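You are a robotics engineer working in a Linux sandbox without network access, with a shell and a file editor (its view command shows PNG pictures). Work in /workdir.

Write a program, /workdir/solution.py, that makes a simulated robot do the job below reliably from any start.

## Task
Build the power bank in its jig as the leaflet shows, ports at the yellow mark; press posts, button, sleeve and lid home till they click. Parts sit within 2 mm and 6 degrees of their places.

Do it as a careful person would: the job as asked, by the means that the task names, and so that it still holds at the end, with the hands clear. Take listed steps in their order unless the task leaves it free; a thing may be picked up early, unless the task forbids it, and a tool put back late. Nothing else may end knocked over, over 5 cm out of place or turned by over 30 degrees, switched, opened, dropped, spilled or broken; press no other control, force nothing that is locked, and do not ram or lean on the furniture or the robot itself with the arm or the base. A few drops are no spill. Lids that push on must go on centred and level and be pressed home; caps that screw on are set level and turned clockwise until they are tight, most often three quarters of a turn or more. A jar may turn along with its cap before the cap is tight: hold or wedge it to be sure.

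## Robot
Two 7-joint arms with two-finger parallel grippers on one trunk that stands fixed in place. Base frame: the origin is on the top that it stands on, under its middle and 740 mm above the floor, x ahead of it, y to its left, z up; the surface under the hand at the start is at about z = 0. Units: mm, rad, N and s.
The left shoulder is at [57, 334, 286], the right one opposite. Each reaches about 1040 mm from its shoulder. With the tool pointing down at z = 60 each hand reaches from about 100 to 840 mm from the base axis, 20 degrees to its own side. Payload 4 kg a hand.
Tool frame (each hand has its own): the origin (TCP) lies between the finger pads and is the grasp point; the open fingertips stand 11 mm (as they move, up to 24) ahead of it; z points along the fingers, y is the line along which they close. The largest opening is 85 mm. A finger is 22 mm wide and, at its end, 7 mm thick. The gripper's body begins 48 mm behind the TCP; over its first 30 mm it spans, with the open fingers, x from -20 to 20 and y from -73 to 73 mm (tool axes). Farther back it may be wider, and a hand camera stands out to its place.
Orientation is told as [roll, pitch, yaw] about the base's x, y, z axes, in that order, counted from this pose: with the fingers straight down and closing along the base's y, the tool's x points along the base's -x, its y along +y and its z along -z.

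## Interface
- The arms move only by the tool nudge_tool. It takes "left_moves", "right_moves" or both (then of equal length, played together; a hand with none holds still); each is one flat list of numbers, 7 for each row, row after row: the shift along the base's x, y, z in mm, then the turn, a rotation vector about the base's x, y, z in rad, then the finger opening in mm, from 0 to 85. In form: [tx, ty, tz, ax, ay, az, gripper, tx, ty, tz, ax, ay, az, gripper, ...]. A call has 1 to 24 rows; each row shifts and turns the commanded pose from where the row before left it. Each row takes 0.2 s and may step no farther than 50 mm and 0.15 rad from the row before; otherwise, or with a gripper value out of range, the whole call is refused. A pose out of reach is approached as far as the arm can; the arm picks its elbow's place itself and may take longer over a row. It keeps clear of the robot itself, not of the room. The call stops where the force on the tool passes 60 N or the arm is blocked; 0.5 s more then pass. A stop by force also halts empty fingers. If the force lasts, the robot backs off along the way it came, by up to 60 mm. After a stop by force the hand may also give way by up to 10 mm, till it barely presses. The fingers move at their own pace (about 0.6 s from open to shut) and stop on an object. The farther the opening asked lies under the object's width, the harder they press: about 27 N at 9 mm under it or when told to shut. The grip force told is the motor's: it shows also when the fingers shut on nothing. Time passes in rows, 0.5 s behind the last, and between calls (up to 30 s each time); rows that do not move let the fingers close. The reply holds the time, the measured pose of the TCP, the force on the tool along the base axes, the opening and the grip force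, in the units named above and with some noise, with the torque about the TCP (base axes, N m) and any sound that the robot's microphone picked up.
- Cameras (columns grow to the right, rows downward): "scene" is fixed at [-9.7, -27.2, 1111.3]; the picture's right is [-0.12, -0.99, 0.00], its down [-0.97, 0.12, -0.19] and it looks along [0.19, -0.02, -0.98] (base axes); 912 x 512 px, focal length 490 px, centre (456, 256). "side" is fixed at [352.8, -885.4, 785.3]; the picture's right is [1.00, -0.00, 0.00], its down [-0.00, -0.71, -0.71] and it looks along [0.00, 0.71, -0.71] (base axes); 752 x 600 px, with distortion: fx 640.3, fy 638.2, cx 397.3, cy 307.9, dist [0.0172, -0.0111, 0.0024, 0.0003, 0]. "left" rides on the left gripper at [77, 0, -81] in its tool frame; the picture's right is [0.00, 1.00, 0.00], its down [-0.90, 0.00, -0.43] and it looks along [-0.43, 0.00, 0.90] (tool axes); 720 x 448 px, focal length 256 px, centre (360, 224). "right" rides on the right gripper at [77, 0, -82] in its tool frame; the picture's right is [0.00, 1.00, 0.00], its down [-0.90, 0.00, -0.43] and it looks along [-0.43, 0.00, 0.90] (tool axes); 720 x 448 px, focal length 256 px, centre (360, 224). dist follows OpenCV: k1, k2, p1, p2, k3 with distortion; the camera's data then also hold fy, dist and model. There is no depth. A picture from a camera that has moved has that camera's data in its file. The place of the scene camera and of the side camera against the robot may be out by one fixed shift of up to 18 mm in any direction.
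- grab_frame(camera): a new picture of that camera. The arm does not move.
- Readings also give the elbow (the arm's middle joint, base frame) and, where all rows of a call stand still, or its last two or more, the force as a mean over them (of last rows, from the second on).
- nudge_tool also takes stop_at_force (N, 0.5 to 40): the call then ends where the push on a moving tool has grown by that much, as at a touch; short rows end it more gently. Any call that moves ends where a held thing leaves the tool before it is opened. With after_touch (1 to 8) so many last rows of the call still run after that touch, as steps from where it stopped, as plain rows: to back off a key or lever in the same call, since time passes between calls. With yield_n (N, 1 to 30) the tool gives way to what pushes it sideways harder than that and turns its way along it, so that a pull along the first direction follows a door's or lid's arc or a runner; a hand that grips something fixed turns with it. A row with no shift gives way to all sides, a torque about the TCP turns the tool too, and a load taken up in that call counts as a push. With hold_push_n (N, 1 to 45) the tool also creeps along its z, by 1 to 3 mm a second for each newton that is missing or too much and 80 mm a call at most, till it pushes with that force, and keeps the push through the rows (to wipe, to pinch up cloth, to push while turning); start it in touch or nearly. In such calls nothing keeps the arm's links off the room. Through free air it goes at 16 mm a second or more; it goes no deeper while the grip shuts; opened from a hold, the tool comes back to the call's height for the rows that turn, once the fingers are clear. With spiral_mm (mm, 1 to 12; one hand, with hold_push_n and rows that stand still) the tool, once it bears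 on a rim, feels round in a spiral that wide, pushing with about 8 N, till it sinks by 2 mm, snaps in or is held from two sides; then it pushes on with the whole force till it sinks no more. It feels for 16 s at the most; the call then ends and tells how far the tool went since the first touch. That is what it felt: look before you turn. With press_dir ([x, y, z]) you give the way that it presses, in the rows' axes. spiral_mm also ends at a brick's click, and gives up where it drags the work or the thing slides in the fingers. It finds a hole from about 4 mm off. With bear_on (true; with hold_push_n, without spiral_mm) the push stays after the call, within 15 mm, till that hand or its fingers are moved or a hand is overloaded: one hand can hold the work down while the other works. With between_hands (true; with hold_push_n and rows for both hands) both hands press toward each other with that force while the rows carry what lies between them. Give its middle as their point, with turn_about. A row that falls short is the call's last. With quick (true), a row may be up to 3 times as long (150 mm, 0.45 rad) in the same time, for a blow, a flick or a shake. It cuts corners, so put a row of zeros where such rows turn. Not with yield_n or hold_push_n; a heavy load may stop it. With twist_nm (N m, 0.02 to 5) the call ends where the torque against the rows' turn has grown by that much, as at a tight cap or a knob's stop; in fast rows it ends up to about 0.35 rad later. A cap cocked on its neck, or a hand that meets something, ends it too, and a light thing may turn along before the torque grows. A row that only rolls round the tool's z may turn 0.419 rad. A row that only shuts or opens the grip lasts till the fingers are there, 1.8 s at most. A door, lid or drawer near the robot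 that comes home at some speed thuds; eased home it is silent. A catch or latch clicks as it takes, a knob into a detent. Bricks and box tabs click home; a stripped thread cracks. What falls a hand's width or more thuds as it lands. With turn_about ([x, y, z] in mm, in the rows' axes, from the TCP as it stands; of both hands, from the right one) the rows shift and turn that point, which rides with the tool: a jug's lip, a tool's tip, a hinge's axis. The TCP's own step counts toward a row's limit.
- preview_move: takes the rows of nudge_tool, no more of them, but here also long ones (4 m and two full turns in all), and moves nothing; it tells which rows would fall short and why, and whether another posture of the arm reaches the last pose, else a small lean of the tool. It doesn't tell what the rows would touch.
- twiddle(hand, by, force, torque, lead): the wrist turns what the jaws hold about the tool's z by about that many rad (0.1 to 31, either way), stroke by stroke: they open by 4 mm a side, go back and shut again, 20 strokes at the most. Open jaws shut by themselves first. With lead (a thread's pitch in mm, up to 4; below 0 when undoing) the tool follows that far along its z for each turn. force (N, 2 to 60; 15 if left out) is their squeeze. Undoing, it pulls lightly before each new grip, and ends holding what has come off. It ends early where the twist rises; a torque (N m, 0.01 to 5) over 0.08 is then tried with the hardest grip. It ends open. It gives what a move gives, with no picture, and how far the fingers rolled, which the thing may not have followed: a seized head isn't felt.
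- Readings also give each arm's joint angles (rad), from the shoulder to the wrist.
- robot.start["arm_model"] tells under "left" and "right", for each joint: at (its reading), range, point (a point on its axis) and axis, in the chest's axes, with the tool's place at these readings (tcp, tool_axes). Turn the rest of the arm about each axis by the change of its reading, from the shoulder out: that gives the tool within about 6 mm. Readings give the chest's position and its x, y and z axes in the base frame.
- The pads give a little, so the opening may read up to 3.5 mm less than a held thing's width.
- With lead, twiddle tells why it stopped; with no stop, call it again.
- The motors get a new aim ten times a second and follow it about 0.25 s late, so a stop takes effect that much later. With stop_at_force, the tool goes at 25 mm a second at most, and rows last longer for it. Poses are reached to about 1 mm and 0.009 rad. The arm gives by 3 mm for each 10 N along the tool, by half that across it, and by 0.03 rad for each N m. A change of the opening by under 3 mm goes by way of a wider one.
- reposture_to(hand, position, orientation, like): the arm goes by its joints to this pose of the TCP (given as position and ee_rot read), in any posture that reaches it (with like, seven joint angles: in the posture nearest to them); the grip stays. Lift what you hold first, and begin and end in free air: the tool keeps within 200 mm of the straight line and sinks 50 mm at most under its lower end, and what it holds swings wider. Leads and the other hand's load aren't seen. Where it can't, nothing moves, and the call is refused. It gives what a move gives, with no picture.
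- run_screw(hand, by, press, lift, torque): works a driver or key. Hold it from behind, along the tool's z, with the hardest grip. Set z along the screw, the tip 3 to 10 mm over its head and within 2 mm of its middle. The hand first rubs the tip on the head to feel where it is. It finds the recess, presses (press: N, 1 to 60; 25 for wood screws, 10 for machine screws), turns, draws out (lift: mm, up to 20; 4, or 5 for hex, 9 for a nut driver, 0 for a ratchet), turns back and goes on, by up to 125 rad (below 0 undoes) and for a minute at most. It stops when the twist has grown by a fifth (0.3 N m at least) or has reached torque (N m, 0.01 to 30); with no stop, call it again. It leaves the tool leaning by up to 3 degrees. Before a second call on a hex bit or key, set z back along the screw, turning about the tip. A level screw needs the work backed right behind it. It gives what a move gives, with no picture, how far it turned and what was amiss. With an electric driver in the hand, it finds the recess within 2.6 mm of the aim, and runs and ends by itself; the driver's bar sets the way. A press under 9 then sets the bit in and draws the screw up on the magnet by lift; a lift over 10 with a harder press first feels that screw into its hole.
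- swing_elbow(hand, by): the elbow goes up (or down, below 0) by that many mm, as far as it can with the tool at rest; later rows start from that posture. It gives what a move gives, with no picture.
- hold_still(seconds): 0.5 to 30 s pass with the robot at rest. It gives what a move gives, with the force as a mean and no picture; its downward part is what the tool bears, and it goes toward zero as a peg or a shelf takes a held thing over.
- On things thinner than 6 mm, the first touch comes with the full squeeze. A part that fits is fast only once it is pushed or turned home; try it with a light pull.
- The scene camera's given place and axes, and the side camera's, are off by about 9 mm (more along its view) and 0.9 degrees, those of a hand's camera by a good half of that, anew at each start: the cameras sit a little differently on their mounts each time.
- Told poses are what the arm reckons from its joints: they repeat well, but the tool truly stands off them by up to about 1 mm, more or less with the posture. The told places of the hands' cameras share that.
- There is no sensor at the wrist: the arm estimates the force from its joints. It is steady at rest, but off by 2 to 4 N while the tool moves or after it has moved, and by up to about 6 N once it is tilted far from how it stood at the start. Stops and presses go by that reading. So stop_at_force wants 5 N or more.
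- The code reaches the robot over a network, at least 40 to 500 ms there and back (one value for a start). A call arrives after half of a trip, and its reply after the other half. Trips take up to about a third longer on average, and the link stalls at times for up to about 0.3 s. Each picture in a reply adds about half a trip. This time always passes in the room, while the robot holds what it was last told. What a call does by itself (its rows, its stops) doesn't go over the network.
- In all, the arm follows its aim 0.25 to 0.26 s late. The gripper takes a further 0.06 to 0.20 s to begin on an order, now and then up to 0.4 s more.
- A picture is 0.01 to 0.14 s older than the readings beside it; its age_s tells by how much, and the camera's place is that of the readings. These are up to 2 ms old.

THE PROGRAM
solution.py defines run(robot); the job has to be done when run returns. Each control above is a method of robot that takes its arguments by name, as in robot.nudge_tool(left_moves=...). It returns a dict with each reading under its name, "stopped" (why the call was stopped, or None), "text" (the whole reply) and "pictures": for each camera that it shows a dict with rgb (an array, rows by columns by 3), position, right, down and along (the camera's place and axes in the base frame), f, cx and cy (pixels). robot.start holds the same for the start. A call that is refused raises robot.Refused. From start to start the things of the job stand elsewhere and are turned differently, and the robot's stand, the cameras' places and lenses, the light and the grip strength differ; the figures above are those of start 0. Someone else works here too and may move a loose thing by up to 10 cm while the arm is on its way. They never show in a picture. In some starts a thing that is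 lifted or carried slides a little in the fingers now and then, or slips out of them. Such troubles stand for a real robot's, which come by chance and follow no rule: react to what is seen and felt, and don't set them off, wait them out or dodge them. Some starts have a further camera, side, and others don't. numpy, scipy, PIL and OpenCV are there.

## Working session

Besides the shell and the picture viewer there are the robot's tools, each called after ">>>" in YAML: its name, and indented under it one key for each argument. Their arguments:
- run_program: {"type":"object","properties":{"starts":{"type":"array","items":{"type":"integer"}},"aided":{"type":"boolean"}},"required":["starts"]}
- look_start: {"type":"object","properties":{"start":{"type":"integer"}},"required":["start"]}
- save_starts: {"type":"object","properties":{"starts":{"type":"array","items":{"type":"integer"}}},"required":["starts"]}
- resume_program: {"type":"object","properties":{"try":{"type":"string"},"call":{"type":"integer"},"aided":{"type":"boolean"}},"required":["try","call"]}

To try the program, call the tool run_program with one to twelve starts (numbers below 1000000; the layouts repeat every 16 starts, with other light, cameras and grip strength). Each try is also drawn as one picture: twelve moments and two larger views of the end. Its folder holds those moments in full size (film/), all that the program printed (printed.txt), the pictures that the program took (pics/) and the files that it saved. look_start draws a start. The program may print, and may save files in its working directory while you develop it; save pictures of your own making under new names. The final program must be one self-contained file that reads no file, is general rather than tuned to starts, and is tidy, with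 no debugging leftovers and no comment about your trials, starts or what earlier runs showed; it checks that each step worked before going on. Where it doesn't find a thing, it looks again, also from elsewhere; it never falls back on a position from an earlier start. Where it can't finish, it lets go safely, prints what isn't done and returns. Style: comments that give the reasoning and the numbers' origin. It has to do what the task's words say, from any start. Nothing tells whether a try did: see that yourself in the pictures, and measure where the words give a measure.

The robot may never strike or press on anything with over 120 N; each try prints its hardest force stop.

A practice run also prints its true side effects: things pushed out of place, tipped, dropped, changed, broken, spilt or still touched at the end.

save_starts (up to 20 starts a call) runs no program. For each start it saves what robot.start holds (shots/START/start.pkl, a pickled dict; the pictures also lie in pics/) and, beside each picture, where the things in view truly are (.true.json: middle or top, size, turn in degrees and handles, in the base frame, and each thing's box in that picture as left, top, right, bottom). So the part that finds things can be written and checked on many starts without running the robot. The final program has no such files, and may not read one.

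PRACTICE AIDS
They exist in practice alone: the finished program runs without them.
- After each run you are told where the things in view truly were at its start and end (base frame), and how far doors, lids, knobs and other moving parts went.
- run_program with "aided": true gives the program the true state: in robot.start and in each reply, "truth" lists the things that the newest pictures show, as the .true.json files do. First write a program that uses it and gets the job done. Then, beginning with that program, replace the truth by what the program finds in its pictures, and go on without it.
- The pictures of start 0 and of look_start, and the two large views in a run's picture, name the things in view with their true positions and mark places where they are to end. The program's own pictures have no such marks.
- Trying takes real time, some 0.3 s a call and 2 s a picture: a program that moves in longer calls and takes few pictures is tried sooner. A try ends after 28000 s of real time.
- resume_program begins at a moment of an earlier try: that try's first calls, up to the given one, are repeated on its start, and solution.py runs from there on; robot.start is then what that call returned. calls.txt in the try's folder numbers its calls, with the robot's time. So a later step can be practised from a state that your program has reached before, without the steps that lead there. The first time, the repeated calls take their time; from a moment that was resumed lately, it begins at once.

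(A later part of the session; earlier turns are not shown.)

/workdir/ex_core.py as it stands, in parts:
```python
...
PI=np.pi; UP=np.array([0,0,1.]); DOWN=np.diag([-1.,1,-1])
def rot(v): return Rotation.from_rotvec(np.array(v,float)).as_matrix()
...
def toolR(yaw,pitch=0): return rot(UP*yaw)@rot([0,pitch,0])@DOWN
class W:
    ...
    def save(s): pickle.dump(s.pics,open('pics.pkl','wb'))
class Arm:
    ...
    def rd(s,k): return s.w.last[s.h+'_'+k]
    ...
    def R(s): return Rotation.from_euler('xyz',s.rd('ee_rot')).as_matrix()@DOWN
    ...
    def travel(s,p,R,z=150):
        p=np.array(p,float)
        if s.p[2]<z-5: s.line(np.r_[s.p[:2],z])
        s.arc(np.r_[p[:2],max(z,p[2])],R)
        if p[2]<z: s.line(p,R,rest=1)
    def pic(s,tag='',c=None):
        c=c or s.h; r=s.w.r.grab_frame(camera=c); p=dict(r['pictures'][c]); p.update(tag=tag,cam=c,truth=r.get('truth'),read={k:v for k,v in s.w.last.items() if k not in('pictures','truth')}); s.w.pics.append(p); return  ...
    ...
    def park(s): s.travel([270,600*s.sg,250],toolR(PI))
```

>>> run_program:
  starts: [2,3,6,7]
  aided: true

```text
start 2: the program ran to its end; ended at 122 s after 60 calls; force stops 0; side effects: none; picture: runs/006_start2/film.png
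truly, at the start (base frame, mm): case foot middle [241.0, 272.0, 13.0], turned -90.0 degrees; minus rail middle [307.0, 272.0, 17.0], turned -90.0 degrees; deep cell spacer middle [454.0, 458.0, 12.0], turned -177.0 degrees; shallow cell spacer middle [439.0, 272.0, 14.0], turned -90.0 degrees; plus rail middle [241.0, -172.0, 17.0], turned -90.0 degrees; charging board middle [183.0, -81.0, 11.0], turned -100.0 degrees; round cell middle [224.0, 427.0, 42.0], turned 125.0 degrees; round cell middle [172.0, 234.0, 34.0], turned -70.0 degrees; round cell middle [207.0, 385.0, 42.0], turned 120.0 degrees; round cell middle [411.0, -361.0, 34.0], turned -171.0 degrees; round cell middle [333.0, -111.0, 42.0], turned 58.0 degrees; round cell middle [449.0, -261.0, 42.0], turned -173.0 degrees; brass post middle [415.0, 402.0, 53.0], turned -90.0 degrees; brass post middle [415.0, -302.0, 53.0], turned -90.0 degrees; push button middle [224.0, 111.0, 13.0], turned 72.0 degrees; case sleeve middle [454.0, -43.0, 52.0], turned 96.0 degrees
truly, at the end (base frame, mm): case foot middle [241.0, 272.0, 13.0], turned -90.0 degrees; minus rail middle [307.0, 272.0, 17.0], turned -90.0 degrees; deep cell spacer middle [454.0, 458.0, 12.0], turned -177.0 degrees; shallow cell spacer middle [439.0, 272.0, 14.0], turned -90.0 degrees; plus rail middle [241.0, -172.0, 17.0], turned -90.0 degrees; charging board middle [183.0, -81.0, 11.0], turned -100.0 degrees; round cell middle [224.0, 427.0, 42.0], turned 125.0 degrees; round cell middle [172.0, 234.0, 34.0], turned -70.0 degrees; round cell middle [207.0, 385.0, 42.0], turned 120.0 degrees; round cell middle [411.0, -361.0, 34.0], turned -171.0 degrees; round cell middle [333.0, -111.0, 42.0], turned 58.0 degrees; round cell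 middle [449.0, -261.0, 42.0], turned -173.0 degrees; brass post middle [415.0, 402.0, 53.0], turned -90.0 degrees; brass post middle [415.0, -302.0, 53.0], turned -90.0 degrees; push button middle [224.0, 111.0, 13.0], turned 72.0 degrees; case sleeve middle [454.0, -43.0, 52.0], turned 96.0 degrees
  swing 115 69 [0.206, 0.62, -0.705, 1.785, 0.59, 1.107, 0.391] [0.379, 0.548, -0.428, 1.792, 0.428, 1.03, 0.546] 1.8999999999999986
  swing 124 29 [1.464, 0.798, 0.876, 1.33, -0.276, 1.517, -2.204] [1.147, 0.686, 0.236, 1.311, 0.086, 1.485, -2.532] 2.3999999999999915
  swing -131 -64 [0.155, 0.646, -0.794, 1.789, 0.644, 1.134, 0.339] [0.4, 0.539, -0.394, 1.798, 0.41, 1.019, 0.562] 2.0
1798024930.6970668 96.60932469367981 121.3

start 3: the program ran to its end; ended at 102 s after 60 calls; force stops 0; side effects: none; picture: runs/006_start3/film.png
truly, at the start (base frame, mm): case foot middle [291.0, 222.0, 13.0], turned -90.0 degrees; minus rail middle [357.0, 222.0, 17.0], turned -90.0 degrees; deep cell spacer middle [423.0, 222.0, 18.0], turned -90.0 degrees; shallow cell spacer middle [489.0, 222.0, 14.0], turned -90.0 degrees; plus rail middle [291.0, -222.0, 17.0], turned -90.0 degrees; charging board middle [281.0, -424.0, 6.0], turned -22.0 degrees; round cell middle [205.0, 155.0, 34.0], turned -170.0 degrees; round cell middle [502.0, 75.0, 42.0], turned 176.0 degrees; round cell middle [647.0, 300.0, 34.0], turned 169.0 degrees; round cell middle [199.0, -332.0, 34.0], turned 171.0 degrees; round cell middle [423.0, -419.0, 34.0], turned 4.0 degrees; round cell middle [501.0, -364.0, 42.0], turned 83.0 degrees; brass post middle [465.0, 352.0, 53.0], turned -90.0 degrees; brass post middle [465.0, -352.0, 53.0], turned -90.0 degrees; push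 button middle [318.0, -117.0, 13.0], turned -135.0 degrees; case sleeve middle [185.0, -26.0, 15.0], turned 80.0 degrees
truly, at the end (base frame, mm): case foot middle [291.0, 222.0, 13.0], turned -90.0 degrees; minus rail middle [357.0, 222.0, 17.0], turned -90.0 degrees; deep cell spacer middle [423.0, 222.0, 18.0], turned -90.0 degrees; shallow cell spacer middle [489.0, 222.0, 14.0], turned -90.0 degrees; plus rail middle [291.0, -222.0, 17.0], turned -90.0 degrees; charging board middle [281.0, -424.0, 6.0], turned -22.0 degrees; round cell middle [205.0, 155.0, 34.0], turned -170.0 degrees; round cell middle [502.0, 75.0, 42.0], turned 176.0 degrees; round cell middle [647.0, 300.0, 34.0], turned 169.0 degrees; round cell middle [199.0, -332.0, 34.0], turned 171.0 degrees; round cell middle [423.0, -419.0, 34.0], turned 4.0 degrees; round cell middle [501.0, -364.0, 42.0], turned 83.0 degrees; brass post middle [465.0, 352.0, 53.0], turned -90.0 degrees; brass post middle [465.0, -352.0, 53.0], turned -90.0 degrees; push button middle [318.0, -117.0, 13.0], turned -135.0 degrees; case sleeve middle [185.0, -26.0, 15.0], turned 80.0 degrees
  swing 129 54 [0.162, 0.644, -0.78, 1.789, 0.637, 1.127, 0.344] [0.447, 0.531, -0.325, 1.799, 0.372, 1.005, 0.6] 1.8999999999999986
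  swing 105 20 [1.408, 0.761, 0.75, 1.326, -0.202, 1.499, -2.274] [1.11, 0.681, 0.175, 1.312, 0.113, 1.485, -2.557] 2.1000000000000085
  swing -141 -24 [0.12, 0.668, -0.85, 1.787, 0.675, 1.154, 0.312] [0.579, 0.506, -0.127, 1.806, 0.258, 0.977, 0.716] 2.4000000000000057
1798024931.0977893 82.64749026298523 101.8

start 6: the program ran to its end; ended at 129 s after 67 calls; force stops 0; side effects: none; picture: runs/006_start6/film.png
truly, at the start (base frame, mm): case foot middle [206.0, 202.0, 10.0], turned -1.0 degrees; minus rail middle [357.0, 222.0, 17.0], turned -90.0 degrees; deep cell spacer middle [423.0, 222.0, 18.0], turned -90.0 degrees; shallow cell spacer middle [547.0, 321.0, 11.0], turned 66.0 degrees; plus rail middle [291.0, -222.0, 17.0], turned -90.0 degrees; charging board middle [481.0, -430.0, 6.0], turned 160.0 degrees; round cell middle [191.0, 281.0, 34.0], turned -92.0 degrees; round cell middle [211.0, 66.0, 34.0], turned -155.0 degrees; round cell middle [293.0, 424.0, 9.0], turned 178.0 degrees; round cell middle [159.0, -269.0, 9.0], turned 70.0 degrees; round cell middle [221.0, -314.0, 9.0], turned -91.0 degrees; round cell middle [486.0, -300.0, 42.0], turned 40.0 degrees; brass post middle [465.0, 352.0, 53.0], turned -90.0 degrees; brass post middle [465.0, -352.0, 53.0], turned -90.0 degrees; push button middle [474.0, 105.0, 13.0], turned 31.0 degrees; case sleeve middle [301.0, -37.0, 52.0], turned -85.0 degrees
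truly, at the end (base frame, mm): case foot middle [206.0, 202.0, 10.0], turned -1.0 degrees; minus rail middle [357.0, 222.0, 17.0], turned -90.0 degrees; deep cell spacer middle [423.0, 222.0, 18.0], turned -90.0 degrees; shallow cell spacer middle [547.0, 321.0, 11.0], turned 66.0 degrees; plus rail middle [291.0, -222.0, 17.0], turned -90.0 degrees; charging board middle [481.0, -430.0, 6.0], turned 160.0 degrees; round cell middle [191.0, 281.0, 34.0], turned -92.0 degrees; round cell middle [211.0, 66.0, 34.0], turned -155.0 degrees; round cell middle [293.0, 424.0, 9.0], turned 178.0 degrees; round cell middle [159.0, -269.0, 9.0], turned 70.0 degrees; round cell middle [221.0, -314.0, 9.0], turned -91.0 degrees; round cell middle [486.0, -300.0, 42.0], turned 40.0 degrees; brass post middle [465.0, 352.0, 53.0], turned -90.0 degrees; brass post middle [465.0, -352.0, 53.0], turned -90.0 degrees; push button middle [474.0, 105.0, 13.0], turned 31.0 degrees; case sleeve middle [301.0, -37.0, 52.0], turned -85.0 degrees
  swing -124 -106 [-2.936, -0.396, -2.054, 1.813, -0.541, 1.419, 2.623] [-3.009, -0.354, -2.176, 1.817, -0.496, 1.384, 2.567] 1.5
  swing -232 -54 [-1.932, -0.606, -1.262, 2.028, -0.585, 1.356, 0.864] [-1.906, -0.11, -1.749, 2.026, -0.117, 1.096, 0.208] 2.6999999999999993
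  swing -128 -78 [-2.531, -0.394, -2.012, 1.84, -0.532, 1.007, 0.717] [-2.763, -0.286, -2.37, 1.847, -0.339, 0.925, 0.536] 1.7999999999999972
  swing -112 -59 [-2.082, -0.689, -2.473, 1.627, -0.559, 1.295, -0.202] [-2.281, -0.625, -2.805, 1.635, -0.379, 1.204, -0.368] 1.7999999999999972
  swing -156 -53 [-1.67, -0.878, -2.101, 1.283, -0.387, 1.564, -2.075] [-1.991, -0.7, -2.817, 1.299, 0.049, 1.478, -2.445] 2.5
  swing -91 -91 [-3.053, -0.257, -2.087, 1.958, -0.244, 1.162, 0.101] [-3.053, -0.257, -2.087, 1.958, -0.243, 1.162, 0.098] 1.2000000000000028
  swing -96 -80 [-2.576, -0.454, -2.41, 1.609, -0.351, 1.297, 2.784] [-2.648, -0.429, -2.522, 1.613, -0.302, 1.278, 2.737] 1.4000000000000057
  swing -173 -173 [-3.058, -0.476, -1.662, 1.868, -0.497, 1.267, 1.545] [-3.058, -0.476, -1.663, 1.868, -0.497, 1.267, 1.545] 1.2999999999999972
  swing 114 47 [1.438, 0.78, 0.806, 1.328, -0.229, 1.506, -2.25] [1.218, 0.695, 0.361, 1.318, 0.023, 1.48, -2.477] 2.1000000000000085
  swing -128 -41 [0.162, 0.641, -0.777, 1.789, 0.63, 1.126, 0.346] [0.501, 0.517, -0.243, 1.803, 0.323, 0.993, 0.644] 2.200000000000003
1798024935.6116345 101.33443593978882 127.8

start 7: the program ran to its end; ended at 102 s after 59 calls; force stops 0; side effects: none; picture: runs/006_start7/film.png
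truly, at the start (base frame, mm): case foot middle [191.0, 222.0, 13.0], turned -90.0 degrees; minus rail middle [257.0, 222.0, 17.0], turned -90.0 degrees; deep cell spacer middle [323.0, 222.0, 18.0], turned -90.0 degrees; shallow cell spacer middle [389.0, 222.0, 14.0], turned -90.0 degrees; plus rail middle [191.0, -222.0, 17.0], turned -90.0 degrees; charging board middle [133.0, -57.0, 11.0], turned -70.0 degrees; round cell middle [464.0, 279.0, 9.0], turned 87.0 degrees; round cell middle [73.0, 222.0, 34.0], turned -9.0 degrees; round cell middle [123.0, 427.0, 9.0], turned -180.0 degrees; round cell middle [549.0, -304.0, 34.0], turned -60.0 degrees; round cell middle [252.0, -146.0, 42.0], turned -49.0 degrees; round cell middle [300.0, -159.0, 42.0], turned 91.0 degrees; brass post middle [365.0, 352.0, 53.0], turned -90.0 degrees; brass post middle [365.0, -352.0, 53.0], turned -90.0 degrees; push button middle [305.0, -201.0, 13.0], turned -20.0 degrees; case sleeve middle [390.0, -182.0, 52.0], turned -96.0 degrees
truly, at the end (base frame, mm): case foot middle [191.0, 222.0, 13.0], turned -90.0 degrees; minus rail middle [257.0, 222.0, 17.0], turned -90.0 degrees; deep cell spacer middle [323.0, 222.0, 18.0], turned -90.0 degrees; shallow cell spacer middle [389.0, 222.0, 14.0], turned -90.0 degrees; plus rail middle [191.0, -222.0, 17.0], turned -90.0 degrees; charging board middle [133.0, -57.0, 11.0], turned -70.0 degrees; round cell middle [464.0, 279.0, 9.0], turned 87.0 degrees; round cell middle [73.0, 222.0, 34.0], turned -9.0 degrees; round cell middle [123.0, 427.0, 9.0], turned -180.0 degrees; round cell middle [549.0, -304.0, 34.0], turned -60.0 degrees; round cell middle [252.0, -146.0, 42.0], turned -49.0 degrees; round cell middle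 [300.0, -159.0, 42.0], turned 91.0 degrees; brass post middle [365.0, 352.0, 53.0], turned -90.0 degrees; brass post middle [365.0, -352.0, 53.0], turned -90.0 degrees; push button middle [305.0, -201.0, 13.0], turned -20.0 degrees; case sleeve middle [390.0, -182.0, 52.0], turned -96.0 degrees
  swing 207 24 [-1.442, 0.665, -1.459, 1.806, 0.379, 1.274, 1.464] [-0.724, 0.241, -0.229, 1.829, -0.218, 1.23, 2.161] 3.3999999999999986
  swing 134 65 [0.145, 0.653, -0.81, 1.791, 0.656, 1.136, 0.333] [0.394, 0.539, -0.4, 1.799, 0.415, 1.018, 0.565] 1.7999999999999972
  swing -114 -68 [0.202, 0.613, -0.7, 1.792, 0.585, 1.093, 0.401] [0.38, 0.543, -0.415, 1.798, 0.417, 1.019, 0.56] 1.7000000000000028
1798024938.285499 86.80182456970215 101.4
```

```bash
cd /workdir; ls runs; df -h . | tail -1; du -sh runs/* | tail -2
```

```text
002_start0
003_start0
005_start0
006_start2
006_start3
006_start6
006_start7
/dev/vda        252G  1.9G   80G   3% /
45M	runs/006_start6
44M	runs/006_start7
```

```bash
cd /workdir; cat >> ex_core.py <<'E'
    def ik(s,p,R):
        w=p-309.5*R[:,2]-s.S; d=np.linalg.norm(w); az=np.arctan2(w[1],w[0]); a,b=420.8,314.3
        q4=np.arccos(np.clip((d*d-a*a-b*b)/(2*a*b),-1,1)); q2=np.arccos(w[2]/d)-np.arctan2(b*np.sin(q4),a+b*np.cos(q4))
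        q5,q6,q7=Rotation.from_matrix((rot(UP*az)@rot([0,q2+q4,0])).T@R@rot(UP*PI)).as_euler('ZYZ')
        return np.array([-s.sg*az,q2,0,q4,s.sg*q5,q6,s.sg*q7])
    def jump(s,p,R):
        p=np.array(p,float); t=s.w.last['clock']; q=s.ik(p,R); t0=time.time()
        try:
            s.w.last=s.w.r.reposture_to(hand=s.h,position=p.tolist(),orientation=Rotation.from_matrix(R@DOWN).as_euler('xyz').tolist(),like=q.tolist())
            print(round(s.w.last['clock']-t,1),round(time.time()-t0,1),(s.p-p).round(1),(s.rd('joint angles')-q).round(2),q.round(2),s.w.last['stopped'],file=LOG)
        except s.w.r.Refused as e: print(e,file=LOG); s.travel(p,R,130)
LOG=open('log.txt','w',buffering=1)
E
cat ex_core.py > solution.py; cat >> solution.py <<'E'
V=[(380,430,250,PI/2,.3),(340,330,250,PI,0),(480,390,240,PI,.2),(450,170,220,PI,.4),(230,90,260,PI,.1),(340,20,140,PI,-.3),
   (350,-20,200,-PI/2,.4),(430,260,240,-PI/2,.3),(290,520,230,-PI/2-.6,-.1),(400,120,140,PI/2,-.2),(300,190,250,PI/2,.1),(300,290,250,.6,.4),(470,260,240,.6,.1)]
def run(robot):
    w=W(robot); t=time.time()
    w.R.park()
    for A in(w.L,w.R):
        for x,y,z,yaw,pitch in V:
            A.jump([x,y*A.sg,z],toolR(yaw*A.sg,pitch)); A.pic('survey')
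        print(w.last['text'],file=LOG)
        A.park()
    A.pic('scene','scene')
    print(t,time.time()-t,w.last['clock'])
    w.save()
E
```

```text
(no output)
```

>>> run_program:
  starts: [16,17,4,5,24,25,26,27,28,13,30,31]
  aided: true

```text
start 16: the program ran to its end; ended at 119 s after 56 calls; force stops 0; side effects: none; picture: runs/007_start16/film.png
truly, at the start (base frame, mm): case foot middle [151.0, 155.0, 10.0], turned -177.0 degrees; minus rail middle [307.0, 122.0, 17.0], turned -90.0 degrees; deep cell spacer middle [373.0, 122.0, 18.0], turned -90.0 degrees; shallow cell spacer middle [583.0, 218.0, 6.0], turned -103.0 degrees; plus rail middle [241.0, -322.0, 17.0], turned -90.0 degrees; charging board middle [212.0, -357.0, 14.0], turned 88.0 degrees; round cell middle [168.0, 248.0, 9.0], turned 90.0 degrees; round cell middle [447.0, 81.0, 42.0], turned -7.0 degrees; round cell middle [170.0, 111.0, 34.0], turned -153.0 degrees; round cell middle [375.0, -405.0, 42.0], turned 142.0 degrees; round cell middle [397.0, -547.0, 34.0], turned 110.0 degrees; round cell middle [409.0, -169.0, 42.0], turned -97.0 degrees; brass post middle [415.0, 252.0, 53.0], turned -90.0 degrees; brass post middle [415.0, -452.0, 53.0], turned -90.0 degrees; push button middle [181.0, -101.0, 5.0], turned 18.0 degrees; case sleeve middle [526.0, -412.0, 49.0], turned 8.0 degrees
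truly, at the end (base frame, mm): case foot middle [151.0, 155.0, 10.0], turned -177.0 degrees; minus rail middle [307.0, 122.0, 17.0], turned -90.0 degrees; deep cell spacer middle [373.0, 122.0, 18.0], turned -90.0 degrees; shallow cell spacer middle [583.0, 218.0, 6.0], turned -103.0 degrees; plus rail middle [241.0, -322.0, 17.0], turned -90.0 degrees; charging board middle [212.0, -357.0, 14.0], turned 88.0 degrees; round cell middle [168.0, 248.0, 9.0], turned 90.0 degrees; round cell middle [447.0, 81.0, 42.0], turned -7.0 degrees; round cell middle [170.0, 111.0, 34.0], turned -153.0 degrees; round cell middle [375.0, -405.0, 42.0], turned 142.0 degrees; round cell middle [397.0, -547.0, 34.0], turned 110.0 degrees; round cell middle [409.0, -169.0, 42.0], turned -97.0 degrees; brass post middle [415.0, 252.0, 53.0], turned -90.0 degrees; brass post middle [415.0, -452.0, 53.0], turned -90.0 degrees; push button middle [181.0, -101.0, 5.0], turned 18.0 degrees; case sleeve middle [526.0, -412.0, 49.0], turned 8.0 degrees
1798025148.5840898 101.45310616493225 119.1

start 17: the program ran to its end; ended at 114 s after 56 calls; force stops 0; side effects: none; picture: runs/007_start17/film.png
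truly, at the start (base frame, mm): case foot middle [244.0, 241.0, 12.0], turned 10.0 degrees; minus rail middle [357.0, 222.0, 17.0], turned -90.0 degrees; deep cell spacer middle [423.0, 222.0, 18.0], turned -90.0 degrees; shallow cell spacer middle [482.0, 228.0, 14.0], turned 89.0 degrees; plus rail middle [291.0, -222.0, 17.0], turned -90.0 degrees; charging board middle [249.0, -426.0, 6.0], turned -176.0 degrees; round cell middle [259.0, 112.0, 42.0], turned 124.0 degrees; round cell middle [322.0, 425.0, 9.0], turned 179.0 degrees; round cell middle [305.0, 131.0, 42.0], turned -81.0 degrees; round cell middle [393.0, -415.0, 34.0], turned 152.0 degrees; round cell middle [607.0, -335.0, 34.0], turned -157.0 degrees; round cell middle [455.0, -96.0, 42.0], turned 171.0 degrees; brass post middle [465.0, 352.0, 53.0], turned -90.0 degrees; brass post middle [465.0, -352.0, 53.0], turned -90.0 degrees; push button middle [219.0, 97.0, 5.0], turned 147.0 degrees; case sleeve middle [402.0, -280.0, 52.0], turned -11.0 degrees
truly, at the end (base frame, mm): case foot middle [244.0, 241.0, 12.0], turned 10.0 degrees; minus rail middle [357.0, 222.0, 17.0], turned -90.0 degrees; deep cell spacer middle [423.0, 222.0, 18.0], turned -90.0 degrees; shallow cell spacer middle [482.0, 228.0, 14.0], turned 89.0 degrees; plus rail middle [291.0, -222.0, 17.0], turned -90.0 degrees; charging board middle [249.0, -426.0, 6.0], turned -176.0 degrees; round cell middle [259.0, 112.0, 42.0], turned 124.0 degrees; round cell middle [322.0, 425.0, 9.0], turned 179.0 degrees; round cell middle [305.0, 131.0, 42.0], turned -81.0 degrees; round cell middle [393.0, -415.0, 34.0], turned 152.0 degrees; round cell middle [607.0, -335.0, 34.0], turned -157.0 degrees; round cell middle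 [455.0, -96.0, 42.0], turned 171.0 degrees; brass post middle [465.0, 352.0, 53.0], turned -90.0 degrees; brass post middle [465.0, -352.0, 53.0], turned -90.0 degrees; push button middle [219.0, 97.0, 5.0], turned 147.0 degrees; case sleeve middle [402.0, -280.0, 52.0], turned -11.0 degrees
1798025097.8789747 110.7658121585846 113.9

start 4: the program ran to its end; ended at 120 s after 56 calls; force stops 0; side effects: none; picture: runs/007_start4/film.png
truly, at the start (base frame, mm): case foot middle [291.0, 222.0, 13.0], turned -90.0 degrees; minus rail middle [357.0, 222.0, 17.0], turned -90.0 degrees; deep cell spacer middle [224.0, 217.0, 10.0], turned -95.0 degrees; shallow cell spacer middle [541.0, 309.0, 12.0], turned 118.0 degrees; plus rail middle [291.0, -222.0, 17.0], turned -90.0 degrees; charging board middle [263.0, -55.0, 14.0], turned -118.0 degrees; round cell middle [182.0, 207.0, 34.0], turned 87.0 degrees; round cell middle [438.0, 258.0, 42.0], turned 10.0 degrees; round cell middle [473.0, 195.0, 42.0], turned -169.0 degrees; round cell middle [574.0, -246.0, 34.0], turned 38.0 degrees; round cell middle [221.0, -315.0, 34.0], turned 127.0 degrees; round cell middle [446.0, -444.0, 34.0], turned -159.0 degrees; brass post middle [465.0, 352.0, 53.0], turned -90.0 degrees; brass post middle [465.0, -352.0, 53.0], turned -90.0 degrees; push button middle [190.0, 51.0, 5.0], turned -64.0 degrees; case sleeve middle [602.0, -375.0, 44.0], turned -91.0 degrees
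truly, at the end (base frame, mm): case foot middle [291.0, 222.0, 13.0], turned -90.0 degrees; minus rail middle [357.0, 222.0, 17.0], turned -90.0 degrees; deep cell spacer middle [224.0, 217.0, 10.0], turned -95.0 degrees; shallow cell spacer middle [541.0, 309.0, 12.0], turned 118.0 degrees; plus rail middle [291.0, -222.0, 17.0], turned -90.0 degrees; charging board middle [263.0, -55.0, 14.0], turned -118.0 degrees; round cell middle [182.0, 207.0, 34.0], turned 87.0 degrees; round cell middle [438.0, 258.0, 42.0], turned 10.0 degrees; round cell middle [473.0, 195.0, 42.0], turned -169.0 degrees; round cell middle [574.0, -246.0, 34.0], turned 38.0 degrees; round cell middle [221.0, -315.0, 34.0], turned 127.0 degrees; round cell middle [446.0, -444.0, 34.0], turned -159.0 degrees; brass post middle [465.0, 352.0, 53.0], turned -90.0 degrees; brass post middle [465.0, -352.0, 53.0], turned -90.0 degrees; push button middle [190.0, 51.0, 5.0], turned -64.0 degrees; case sleeve middle [602.0, -375.0, 44.0], turned -91.0 degrees
1798025114.6624973 106.19838881492615 119.7

start 5: the program ran to its end; ended at 145 s after 56 calls; force stops 0; side effects: none; picture: runs/007_start5/film.png
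truly, at the start (base frame, mm): case foot middle [195.0, 15.0, 5.0], turned 84.0 degrees; minus rail middle [357.0, 222.0, 17.0], turned -90.0 degrees; deep cell spacer middle [212.0, 235.0, 10.0], turned -106.0 degrees; shallow cell spacer middle [465.0, 141.0, 14.0], turned -89.0 degrees; plus rail middle [291.0, -222.0, 17.0], turned -90.0 degrees; charging board middle [254.0, -276.0, 14.0], turned -97.0 degrees; round cell middle [210.0, 362.0, 9.0], turned 80.0 degrees; round cell middle [628.0, 293.0, 34.0], turned -62.0 degrees; round cell middle [515.0, 290.0, 42.0], turned 82.0 degrees; round cell middle [452.0, -177.0, 42.0], turned 29.0 degrees; round cell middle [171.0, -292.0, 34.0], turned 55.0 degrees; round cell middle [405.0, -193.0, 42.0], turned 5.0 degrees; brass post middle [465.0, 352.0, 53.0], turned -90.0 degrees; brass post middle [465.0, -352.0, 53.0], turned -90.0 degrees; push button middle [290.0, 18.0, 13.0], turned -122.0 degrees; case sleeve middle [546.0, -310.0, 50.0], turned 61.0 degrees
truly, at the end (base frame, mm): case foot middle [195.0, 15.0, 5.0], turned 84.0 degrees; minus rail middle [357.0, 222.0, 17.0], turned -90.0 degrees; deep cell spacer middle [212.0, 235.0, 10.0], turned -106.0 degrees; shallow cell spacer middle [465.0, 141.0, 14.0], turned -89.0 degrees; plus rail middle [291.0, -222.0, 17.0], turned -90.0 degrees; charging board middle [254.0, -276.0, 14.0], turned -97.0 degrees; round cell middle [210.0, 362.0, 9.0], turned 80.0 degrees; round cell middle [628.0, 293.0, 34.0], turned -62.0 degrees; round cell middle [515.0, 290.0, 42.0], turned 82.0 degrees; round cell middle [452.0, -177.0, 42.0], turned 29.0 degrees; round cell middle [171.0, -292.0, 34.0], turned 55.0 degrees; round cell middle [405.0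, -193.0, 42.0], turned 5.0 degrees; brass post middle [465.0, 352.0, 53.0], turned -90.0 degrees; brass post middle [465.0, -352.0, 53.0], turned -90.0 degrees; push button middle [290.0, 18.0, 13.0], turned -122.0 degrees; case sleeve middle [546.0, -310.0, 50.0], turned 61.0 degrees
1798025185.1806448 97.53419089317322 143.9

start 24: the program ran to its end; ended at 134 s after 56 calls; force stops 0; side effects: none; picture: runs/007_start24/film.png
truly, at the start (base frame, mm): case foot middle [208.0, 236.0, 10.0], turned 0.0 degrees; minus rail middle [357.0, 222.0, 17.0], turned -90.0 degrees; deep cell spacer middle [243.0, 8.0, 14.0], turned -90.0 degrees; shallow cell spacer middle [588.0, 324.0, 6.0], turned -102.0 degrees; plus rail middle [291.0, -222.0, 17.0], turned -90.0 degrees; charging board middle [315.0, -61.0, 14.0], turned -91.0 degrees; round cell middle [471.0, 259.0, 42.0], turned 118.0 degrees; round cell middle [299.0, 188.0, 42.0], turned 30.0 degrees; round cell middle [461.0, 63.0, 42.0], turned 51.0 degrees; round cell middle [424.0, -154.0, 42.0], turned -69.0 degrees; round cell middle [401.0, -232.0, 42.0], turned -103.0 degrees; round cell middle [138.0, -250.0, 34.0], turned -153.0 degrees; brass post middle [465.0, 352.0, 53.0], turned -90.0 degrees; brass post middle [465.0, -352.0, 53.0], turned -90.0 degrees; push button middle [568.0, -244.0, 5.0], turned -53.0 degrees; case sleeve middle [489.0, -222.0, 52.0], turned -90.0 degrees
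truly, at the end (base frame, mm): case foot middle [208.0, 236.0, 10.0], turned 0.0 degrees; minus rail middle [357.0, 222.0, 17.0], turned -90.0 degrees; deep cell spacer middle [243.0, 8.0, 14.0], turned -90.0 degrees; shallow cell spacer middle [588.0, 324.0, 6.0], turned -102.0 degrees; plus rail middle [291.0, -222.0, 17.0], turned -90.0 degrees; charging board middle [315.0, -61.0, 14.0], turned -91.0 degrees; round cell middle [471.0, 259.0, 42.0], turned 118.0 degrees; round cell middle [299.0, 188.0, 42.0], turned 30.0 degrees; round cell middle [461.0, 63.0, 42.0], turned 51.0 degrees; round cell middle [424.0, -154.0, 42.0], turned -69.0 degrees; round cell middle [401.0, -232.0, 42.0], turned -103.0 degrees; round cell middle [138.0, -250.0, 34.0], turned -153.0 degrees; brass post middle [465.0, 352.0, 53.0], turned -90.0 degrees; brass post middle [465.0, -352.0, 53.0], turned -90.0 degrees; case sleeve middle [489.0, -222.0, 52.0], turned -90.0 degrees; case lid middle [514.0, -424.0, 10.0], turned -96.0 degrees
1798025159.2373545 103.2553071975708 133.6

start 25: the program ran to its end; ended at 126 s after 56 calls; force stops 0; side effects: none; picture: runs/007_start25/film.png
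truly, at the start (base frame, mm): case foot middle [638.0, 319.0, 5.0], turned -66.0 degrees; minus rail middle [357.0, 222.0, 17.0], turned -90.0 degrees; deep cell spacer middle [466.0, 57.0, 18.0], turned 85.0 degrees; shallow cell spacer middle [177.0, 207.0, 6.0], turned 94.0 degrees; plus rail middle [291.0, -222.0, 17.0], turned -90.0 degrees; charging board middle [234.0, -24.0, 12.0], turned -126.0 degrees; round cell middle [496.0, 301.0, 42.0], turned -114.0 degrees; round cell middle [299.0, 152.0, 42.0], turned -135.0 degrees; round cell middle [306.0, 432.0, 10.0], turned -178.0 degrees; round cell middle [589.0, -331.0, 34.0], turned 125.0 degrees; round cell middle [385.0, -445.0, 34.0], turned -13.0 degrees; round cell middle [209.0, -154.0, 34.0], turned -149.0 degrees; brass post middle [465.0, 352.0, 53.0], turned -90.0 degrees; brass post middle [465.0, -352.0, 53.0], turned -90.0 degrees; push button middle [488.0, -104.0, 13.0], turned -178.0 degrees; case sleeve middle [489.0, -222.0, 52.0], turned -90.0 degrees
truly, at the end (base frame, mm): case foot middle [638.0, 319.0, 5.0], turned -66.0 degrees; minus rail middle [357.0, 222.0, 17.0], turned -90.0 degrees; deep cell spacer middle [466.0, 57.0, 18.0], turned 85.0 degrees; shallow cell spacer middle [177.0, 207.0, 6.0], turned 94.0 degrees; plus rail middle [291.0, -222.0, 17.0], turned -90.0 degrees; charging board middle [234.0, -24.0, 12.0], turned -126.0 degrees; round cell middle [496.0, 301.0, 42.0], turned -114.0 degrees; round cell middle [299.0, 152.0, 42.0], turned -135.0 degrees; round cell middle [306.0, 432.0, 10.0], turned -178.0 degrees; round cell middle [589.0, -331.0, 34.0], turned 125.0 degrees; round cell middle [385.0, -445.0, 34.0], turned -13.0 degrees; round cell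 middle [209.0, -154.0, 34.0], turned -149.0 degrees; brass post middle [465.0, 352.0, 53.0], turned -90.0 degrees; brass post middle [465.0, -352.0, 53.0], turned -90.0 degrees; push button middle [488.0, -104.0, 13.0], turned -178.0 degrees; case sleeve middle [489.0, -222.0, 52.0], turned -90.0 degrees
1798025125.1870782 108.83464908599854 126.3

start 26: the program ran to its end; ended at 123 s after 56 calls; force stops 0; side effects: none; picture: runs/007_start26/film.png
truly, at the start (base frame, mm): case foot middle [141.0, 60.0, 5.0], turned 85.0 degrees; minus rail middle [307.0, 122.0, 17.0], turned -90.0 degrees; deep cell spacer middle [373.0, 122.0, 18.0], turned -90.0 degrees; shallow cell spacer middle [520.0, 170.0, 11.0], turned -8.0 degrees; plus rail middle [241.0, -322.0, 17.0], turned -90.0 degrees; charging board middle [392.0, -503.0, 6.0], turned 177.0 degrees; round cell middle [155.0, 209.0, 34.0], turned -104.0 degrees; round cell middle [461.0, 330.0, 34.0], turned -87.0 degrees; round cell middle [583.0, 233.0, 34.0], turned 30.0 degrees; round cell middle [118.0, -176.0, 34.0], turned -121.0 degrees; round cell middle [391.0, -198.0, 42.0], turned -176.0 degrees; round cell middle [321.0, -232.0, 42.0], turned 99.0 degrees; brass post middle [415.0, 252.0, 53.0], turned -90.0 degrees; brass post middle [415.0, -452.0, 53.0], turned -90.0 degrees; push button middle [267.0, -55.0, 13.0], turned 81.0 degrees; case sleeve middle [439.0, -322.0, 52.0], turned -90.0 degrees
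truly, at the end (base frame, mm): case foot middle [141.0, 60.0, 5.0], turned 85.0 degrees; minus rail middle [307.0, 122.0, 17.0], turned -90.0 degrees; deep cell spacer middle [373.0, 122.0, 18.0], turned -90.0 degrees; shallow cell spacer middle [520.0, 170.0, 11.0], turned -8.0 degrees; plus rail middle [241.0, -322.0, 17.0], turned -90.0 degrees; charging board middle [392.0, -503.0, 6.0], turned 177.0 degrees; round cell middle [155.0, 209.0, 34.0], turned -104.0 degrees; round cell middle [461.0, 330.0, 34.0], turned -87.0 degrees; round cell middle [583.0, 233.0, 34.0], turned 30.0 degrees; round cell middle [118.0, -176.0, 34.0], turned -121.0 degrees; round cell middle [391.0, -198.0, 42.0], turned -176.0 degrees; round cell middle [321.0, -232.0, 42.0], turned 99.0 degrees; brass post middle [415.0, 252.0, 53.0], turned -90.0 degrees; brass post middle [415.0, -452.0, 53.0], turned -90.0 degrees; push button middle [267.0, -55.0, 13.0], turned 81.0 degrees; case sleeve middle [439.0, -322.0, 52.0], turned -90.0 degrees
1798025087.6831458 116.63462138175964 123.0

start 27: the program ran to its end; ended at 130 s after 56 calls; force stops 0; side effects: none; picture: runs/007_start27/film.png
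truly, at the start (base frame, mm): case foot middle [191.0, 272.0, 13.0], turned -90.0 degrees; minus rail middle [257.0, 272.0, 17.0], turned -90.0 degrees; deep cell spacer middle [377.0, 152.0, 18.0], turned 98.0 degrees; shallow cell spacer middle [84.0, 113.0, 6.0], turned -95.0 degrees; plus rail middle [191.0, -172.0, 17.0], turned -90.0 degrees; charging board middle [257.0, -172.0, 21.0], turned -90.0 degrees; round cell middle [399.0, 330.0, 42.0], turned -110.0 degrees; round cell middle [418.0, 404.0, 42.0], turned 100.0 degrees; round cell middle [321.0, 197.0, 42.0], turned -157.0 degrees; round cell middle [120.0, -129.0, 34.0], turned -135.0 degrees; round cell middle [89.0, -234.0, 34.0], turned -150.0 degrees; round cell middle [394.0, -401.0, 34.0], turned -69.0 degrees; brass post middle [365.0, 402.0, 53.0], turned -90.0 degrees; brass post middle [365.0, -302.0, 53.0], turned -90.0 degrees; push button middle [180.0, -8.0, 13.0], turned 89.0 degrees; case sleeve middle [389.0, -172.0, 52.0], turned -90.0 degrees
truly, at the end (base frame, mm): case foot middle [191.0, 272.0, 13.0], turned -90.0 degrees; minus rail middle [257.0, 272.0, 17.0], turned -90.0 degrees; deep cell spacer middle [377.0, 152.0, 18.0], turned 98.0 degrees; shallow cell spacer middle [84.0, 113.0, 6.0], turned -95.0 degrees; plus rail middle [191.0, -172.0, 17.0], turned -90.0 degrees; charging board middle [257.0, -172.0, 21.0], turned -90.0 degrees; round cell middle [399.0, 330.0, 42.0], turned -110.0 degrees; round cell middle [418.0, 404.0, 42.0], turned 100.0 degrees; round cell middle [321.0, 197.0, 42.0], turned -157.0 degrees; round cell middle [120.0, -129.0, 34.0], turned -135.0 degrees; round cell middle [89.0, -234.0, 34.0], turned -150.0 degrees; round cell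 middle [394.0, -401.0, 34.0], turned -69.0 degrees; brass post middle [365.0, 402.0, 53.0], turned -90.0 degrees; brass post middle [365.0, -302.0, 53.0], turned -90.0 degrees; push button middle [180.0, -8.0, 13.0], turned 89.0 degrees; case sleeve middle [389.0, -172.0, 52.0], turned -90.0 degrees
1798025118.7026439 111.61667847633362 129.4

start 28: the program ran to its end; ended at 131 s after 56 calls; force stops 0; side effects: none; picture: runs/007_start28/film.png
truly, at the start (base frame, mm): case foot middle [213.0, 288.0, 13.0], turned 47.0 degrees; minus rail middle [307.0, 272.0, 17.0], turned -90.0 degrees; deep cell spacer middle [202.0, 49.0, 18.0], turned -31.0 degrees; shallow cell spacer middle [578.0, 358.0, 6.0], turned -136.0 degrees; plus rail middle [241.0, -172.0, 17.0], turned -90.0 degrees; charging board middle [161.0, -139.0, 11.0], turned -52.0 degrees; round cell middle [171.0, 165.0, 34.0], turned -31.0 degrees; round cell middle [240.0, 133.0, 42.0], turned 77.0 degrees; round cell middle [396.0, 297.0, 42.0], turned -13.0 degrees; round cell middle [244.0, -367.0, 34.0], turned 103.0 degrees; round cell middle [291.0, -103.0, 42.0], turned 11.0 degrees; round cell middle [410.0, -27.0, 42.0], turned 16.0 degrees; brass post middle [415.0, 402.0, 53.0], turned -90.0 degrees; brass post middle [415.0, -302.0, 53.0], turned -90.0 degrees; push button middle [454.0, -124.0, 13.0], turned 147.0 degrees; case sleeve middle [549.0, -307.0, 44.0], turned 79.0 degrees
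truly, at the end (base frame, mm): case foot middle [213.0, 288.0, 13.0], turned 47.0 degrees; minus rail middle [307.0, 272.0, 17.0], turned -90.0 degrees; deep cell spacer middle [202.0, 49.0, 18.0], turned -31.0 degrees; shallow cell spacer middle [578.0, 358.0, 6.0], turned -136.0 degrees; plus rail middle [241.0, -172.0, 17.0], turned -90.0 degrees; charging board middle [161.0, -139.0, 11.0], turned -52.0 degrees; round cell middle [171.0, 165.0, 34.0], turned -31.0 degrees; round cell middle [240.0, 133.0, 42.0], turned 77.0 degrees; round cell middle [396.0, 297.0, 42.0], turned -13.0 degrees; round cell middle [244.0, -367.0, 34.0], turned 103.0 degrees; round cell middle [291.0, -103.0, 42.0], turned 11.0 degrees; round cell middle [410.0, -27.0, 42.0], turned 16.0 degrees; brass post middle [415.0, 402.0, 53.0], turned -90.0 degrees; brass post middle [415.0, -302.0, 53.0], turned -90.0 degrees; case sleeve middle [549.0, -307.0, 44.0], turned 79.0 degrees; case lid middle [373.0, -172.0, 13.0], turned -90.0 degrees
1798025153.2751017 102.72902250289917 130.6

start 13: the program ran to its end; ended at 122 s after 56 calls; force stops 0; side effects: none; picture: runs/007_start13/film.png
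truly, at the start (base frame, mm): case foot middle [242.0, 335.0, 12.0], turned -21.0 degrees; minus rail middle [357.0, 222.0, 17.0], turned -90.0 degrees; deep cell spacer middle [204.0, -8.0, 10.0], turned -99.0 degrees; shallow cell spacer middle [489.0, 222.0, 14.0], turned -90.0 degrees; plus rail middle [291.0, -222.0, 17.0], turned -90.0 degrees; charging board middle [234.0, -322.0, 6.0], turned -92.0 degrees; round cell middle [448.0, 202.0, 42.0], turned 53.0 degrees; round cell middle [208.0, 241.0, 34.0], turned 45.0 degrees; round cell middle [630.0, 289.0, 34.0], turned 114.0 degrees; round cell middle [458.0, -85.0, 42.0], turned -10.0 degrees; round cell middle [212.0, -211.0, 34.0], turned -37.0 degrees; round cell middle [301.0, -440.0, 34.0], turned 102.0 degrees; brass post middle [465.0, 352.0, 53.0], turned -90.0 degrees; brass post middle [465.0, -352.0, 53.0], turned -90.0 degrees; push button middle [339.0, -234.0, 13.0], turned 162.0 degrees; case sleeve middle [569.0, -300.0, 49.0], turned 50.0 degrees
truly, at the end (base frame, mm): case foot middle [242.0, 335.0, 12.0], turned -21.0 degrees; minus rail middle [357.0, 222.0, 17.0], turned -90.0 degrees; deep cell spacer middle [204.0, -8.0, 10.0], turned -99.0 degrees; shallow cell spacer middle [489.0, 222.0, 14.0], turned -90.0 degrees; plus rail middle [291.0, -222.0, 17.0], turned -90.0 degrees; charging board middle [234.0, -322.0, 6.0], turned -92.0 degrees; round cell middle [448.0, 202.0, 42.0], turned 53.0 degrees; round cell middle [208.0, 241.0, 34.0], turned 45.0 degrees; round cell middle [630.0, 289.0, 34.0], turned 114.0 degrees; round cell middle [458.0, -85.0, 42.0], turned -10.0 degrees; round cell middle [212.0, -211.0, 34.0], turned -37.0 degrees; round cell middle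 [301.0, -440.0, 34.0], turned 102.0 degrees; brass post middle [465.0, 352.0, 53.0], turned -90.0 degrees; brass post middle [465.0, -352.0, 53.0], turned -90.0 degrees; push button middle [339.0, -234.0, 13.0], turned 162.0 degrees; case sleeve middle [569.0, -300.0, 49.0], turned 50.0 degrees
1798025083.3957846 113.31646537780762 122.0

start 30: the program ran to its end; ended at 125 s after 56 calls; force stops 0; side effects: none; picture: runs/007_start30/film.png
truly, at the start (base frame, mm): case foot middle [179.0, 249.0, 10.0], turned -117.0 degrees; minus rail middle [307.0, 272.0, 17.0], turned -90.0 degrees; deep cell spacer middle [373.0, 272.0, 18.0], turned -90.0 degrees; shallow cell spacer middle [439.0, 272.0, 14.0], turned -90.0 degrees; plus rail middle [241.0, -172.0, 17.0], turned -90.0 degrees; charging board middle [449.0, 38.0, 14.0], turned 92.0 degrees; round cell middle [584.0, 351.0, 34.0], turned 132.0 degrees; round cell middle [187.0, 396.0, 34.0], turned 66.0 degrees; round cell middle [241.0, 101.0, 42.0], turned 57.0 degrees; round cell middle [360.0, -254.0, 42.0], turned -150.0 degrees; round cell middle [467.0, -293.0, 42.0], turned 161.0 degrees; round cell middle [231.0, -365.0, 34.0], turned -100.0 degrees; brass post middle [415.0, 402.0, 53.0], turned -90.0 degrees; brass post middle [415.0, -302.0, 53.0], turned -90.0 degrees; push button middle [468.0, -27.0, 13.0], turned -82.0 degrees; case sleeve middle [532.0, -232.0, 49.0], turned 174.0 degrees
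truly, at the end (base frame, mm): case foot middle [179.0, 249.0, 10.0], turned -117.0 degrees; minus rail middle [307.0, 272.0, 17.0], turned -90.0 degrees; deep cell spacer middle [373.0, 272.0, 18.0], turned -90.0 degrees; shallow cell spacer middle [439.0, 272.0, 14.0], turned -90.0 degrees; plus rail middle [241.0, -172.0, 17.0], turned -90.0 degrees; charging board middle [449.0, 38.0, 14.0], turned 92.0 degrees; round cell middle [584.0, 351.0, 34.0], turned 132.0 degrees; round cell middle [187.0, 396.0, 34.0], turned 66.0 degrees; round cell middle [241.0, 101.0, 42.0], turned 57.0 degrees; round cell middle [360.0, -254.0, 42.0], turned -150.0 degrees; round cell middle [467.0, -293.0, 42.0], turned 161.0 degrees; round cell middle [231.0, -365.0, 34.0], turned -100.0 degrees; brass post middle [415.0, 402.0, 53.0], turned -90.0 degrees; brass post middle [415.0, -302.0, 53.0], turned -90.0 degrees; push button middle [468.0, -27.0, 13.0], turned -82.0 degrees; case sleeve middle [532.0, -232.0, 49.0], turned 174.0 degrees
1798025083.4517639 118.32162690162659 124.4

start 31: the program ran to its end; ended at 135 s after 56 calls; force stops 0; side effects: none; picture: runs/007_start31/film.png
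truly, at the start (base frame, mm): case foot middle [250.0, 76.0, 13.0], turned 33.0 degrees; minus rail middle [357.0, 222.0, 17.0], turned -90.0 degrees; deep cell spacer middle [423.0, 222.0, 18.0], turned -90.0 degrees; shallow cell spacer middle [489.0, 222.0, 14.0], turned -90.0 degrees; plus rail middle [291.0, -222.0, 17.0], turned -90.0 degrees; charging board middle [401.0, -231.0, 18.0], turned 37.0 degrees; round cell middle [221.0, 278.0, 34.0], turned 52.0 degrees; round cell middle [241.0, 339.0, 34.0], turned -38.0 degrees; round cell middle [352.0, 422.0, 9.0], turned 2.0 degrees; round cell middle [196.0, -397.0, 34.0], turned 142.0 degrees; round cell middle [233.0, -190.0, 34.0], turned 101.0 degrees; round cell middle [624.0, -348.0, 34.0], turned -168.0 degrees; brass post middle [465.0, 352.0, 53.0], turned -90.0 degrees; brass post middle [465.0, -352.0, 53.0], turned -90.0 degrees; push button middle [549.0, 309.0, 5.0], turned -121.0 degrees; case sleeve middle [244.0, -71.0, 51.0], turned -148.0 degrees
truly, at the end (base frame, mm): case foot middle [250.0, 76.0, 13.0], turned 33.0 degrees; minus rail middle [357.0, 222.0, 17.0], turned -90.0 degrees; deep cell spacer middle [423.0, 222.0, 18.0], turned -90.0 degrees; shallow cell spacer middle [489.0, 222.0, 14.0], turned -90.0 degrees; plus rail middle [291.0, -222.0, 17.0], turned -90.0 degrees; charging board middle [401.0, -231.0, 18.0], turned 37.0 degrees; round cell middle [221.0, 278.0, 34.0], turned 52.0 degrees; round cell middle [241.0, 339.0, 34.0], turned -38.0 degrees; round cell middle [352.0, 422.0, 9.0], turned 2.0 degrees; round cell middle [196.0, -397.0, 34.0], turned 142.0 degrees; round cell middle [233.0, -190.0, 34.0], turned 101.0 degrees; round cell middle [624.0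, -348.0, 34.0], turned -168.0 degrees; brass post middle [465.0, 352.0, 53.0], turned -90.0 degrees; brass post middle [465.0, -352.0, 53.0], turned -90.0 degrees; push button middle [549.0, 309.0, 5.0], turned -121.0 degrees; case sleeve middle [244.0, -71.0, 51.0], turned -148.0 degrees
1798025148.2623882 107.05727195739746 134.6
```

```bash
cd /workdir; head -13 runs/007_start16/log.txt; tail -20 runs/007_start16/log.txt | grep -v "^left_\|^right_"; cat runs/007*/log.txt | grep -v "None$\|^left\|^right\|^chest\|^clock" | sort | uniq -c
```

```text
2.3 2.6 [-0.2  0.2 -0.4] [-0.03  0.   -0.03  0.    0.   -0.    0.  ] [-0.54  0.23  0.    1.84 -0.27  1.24  2.22] None
7.5 4.6 [ 0.2  0.  -0.2] [-0.09  0.   -0.09  0.    0.   -0.    0.  ] [-0.    0.01  0.    2.05  0.    1.08  0.  ] None
1.7 1.1 [ 0.3  1.1 -0.9] [-0.03  0.   -0.02 -0.    0.    0.    0.  ] [-0.17  0.21  0.    1.87 -0.04  0.86  0.19] None
4.0 2.7 [-0.3 -0.4 -0.3] [-0.03  0.   -0.03 -0.01  0.01  0.01 -0.01] [ 0.54  0.16  0.    2.08  0.37  0.58 -0.81] None
2.5 1.7 [-0.4 -0.1  0.5] [-0.17  0.   -0.17 -0.    0.   -0.    0.  ] [ 1.05 -0.01  0.    2.04  0.1   1.07 -1.09] None
2.6 2.1 [ 0.3  0.1 -0.3] [-0.01 -0.   -0.    0.    0.   -0.    0.  ] [ 0.7   0.6   0.    1.64 -0.21  1.14 -0.58] None
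7.0 5.3 [-0.3 -0.2  0.1] [ 0.01 -0.    0.02  0.   -0.01 -0.01  0.02] [ 1.02  0.68  0.    1.31  0.21  1.5  -2.64] None
2.6 1.8 [-0.6  0.   0. ] [ 0.01 -0.    0.02  0.   -0.01  0.    0.01] [ 0.41  0.31  0.    1.76  0.29  1.21 -2.11] None
6.4 4.5 [ 0.2  0.3 -0.2] [ 0.04 -0.    0.05 -0.   -0.01  0.    0.01] [-0.72  0.14  0.    1.98 -0.03  1.12 -0.24] None
4.5 3.4 [-0.5 -0.3 -0.2] [-0.02  0.   -0.03 -0.    0.02  0.   -0.02] [0.67 0.5  0.   1.81 0.19 0.97 0.78] None
2.5 1.8 [-0.2  0.3  0. ] [-0.   -0.    0.    0.   -0.   -0.    0.01] [ 0.43 -0.03  0.    2.09 -0.11  1.04  1.2 ] None
5.4 3.7 [0.4 0.2 0.1] [ 0.03  0.    0.04  0.   -0.    0.    0.01] [-0.08  0.17  0.    1.95 -0.2   1.37  2.7 ] None
2.0 1.3 [ 0.1 -0.2 -0.7] [-0.01  0.   -0.01 -0.    0.    0.    0.  ] [ 0.12  0.37  0.    1.63 -0.07  1.22  2.45] None
2.1 0.9 [ 0.5 -0.2 -0.4] [-0.01  0.   -0.   -0.01  0.    0.    0.  ] [ 0.12  0.37  0.    1.63 -0.07  1.22  2.45] None
clock: 114.4
chest position: [-0.0, -0.1, 285.6]
chest axes: [[1.0, 0.0001, 0.0], [-0.0001, 1.0, 0.0], [0.0, 0.0, 1.0]]
      2 head pan, tilt: [0.087, 1.082]
```

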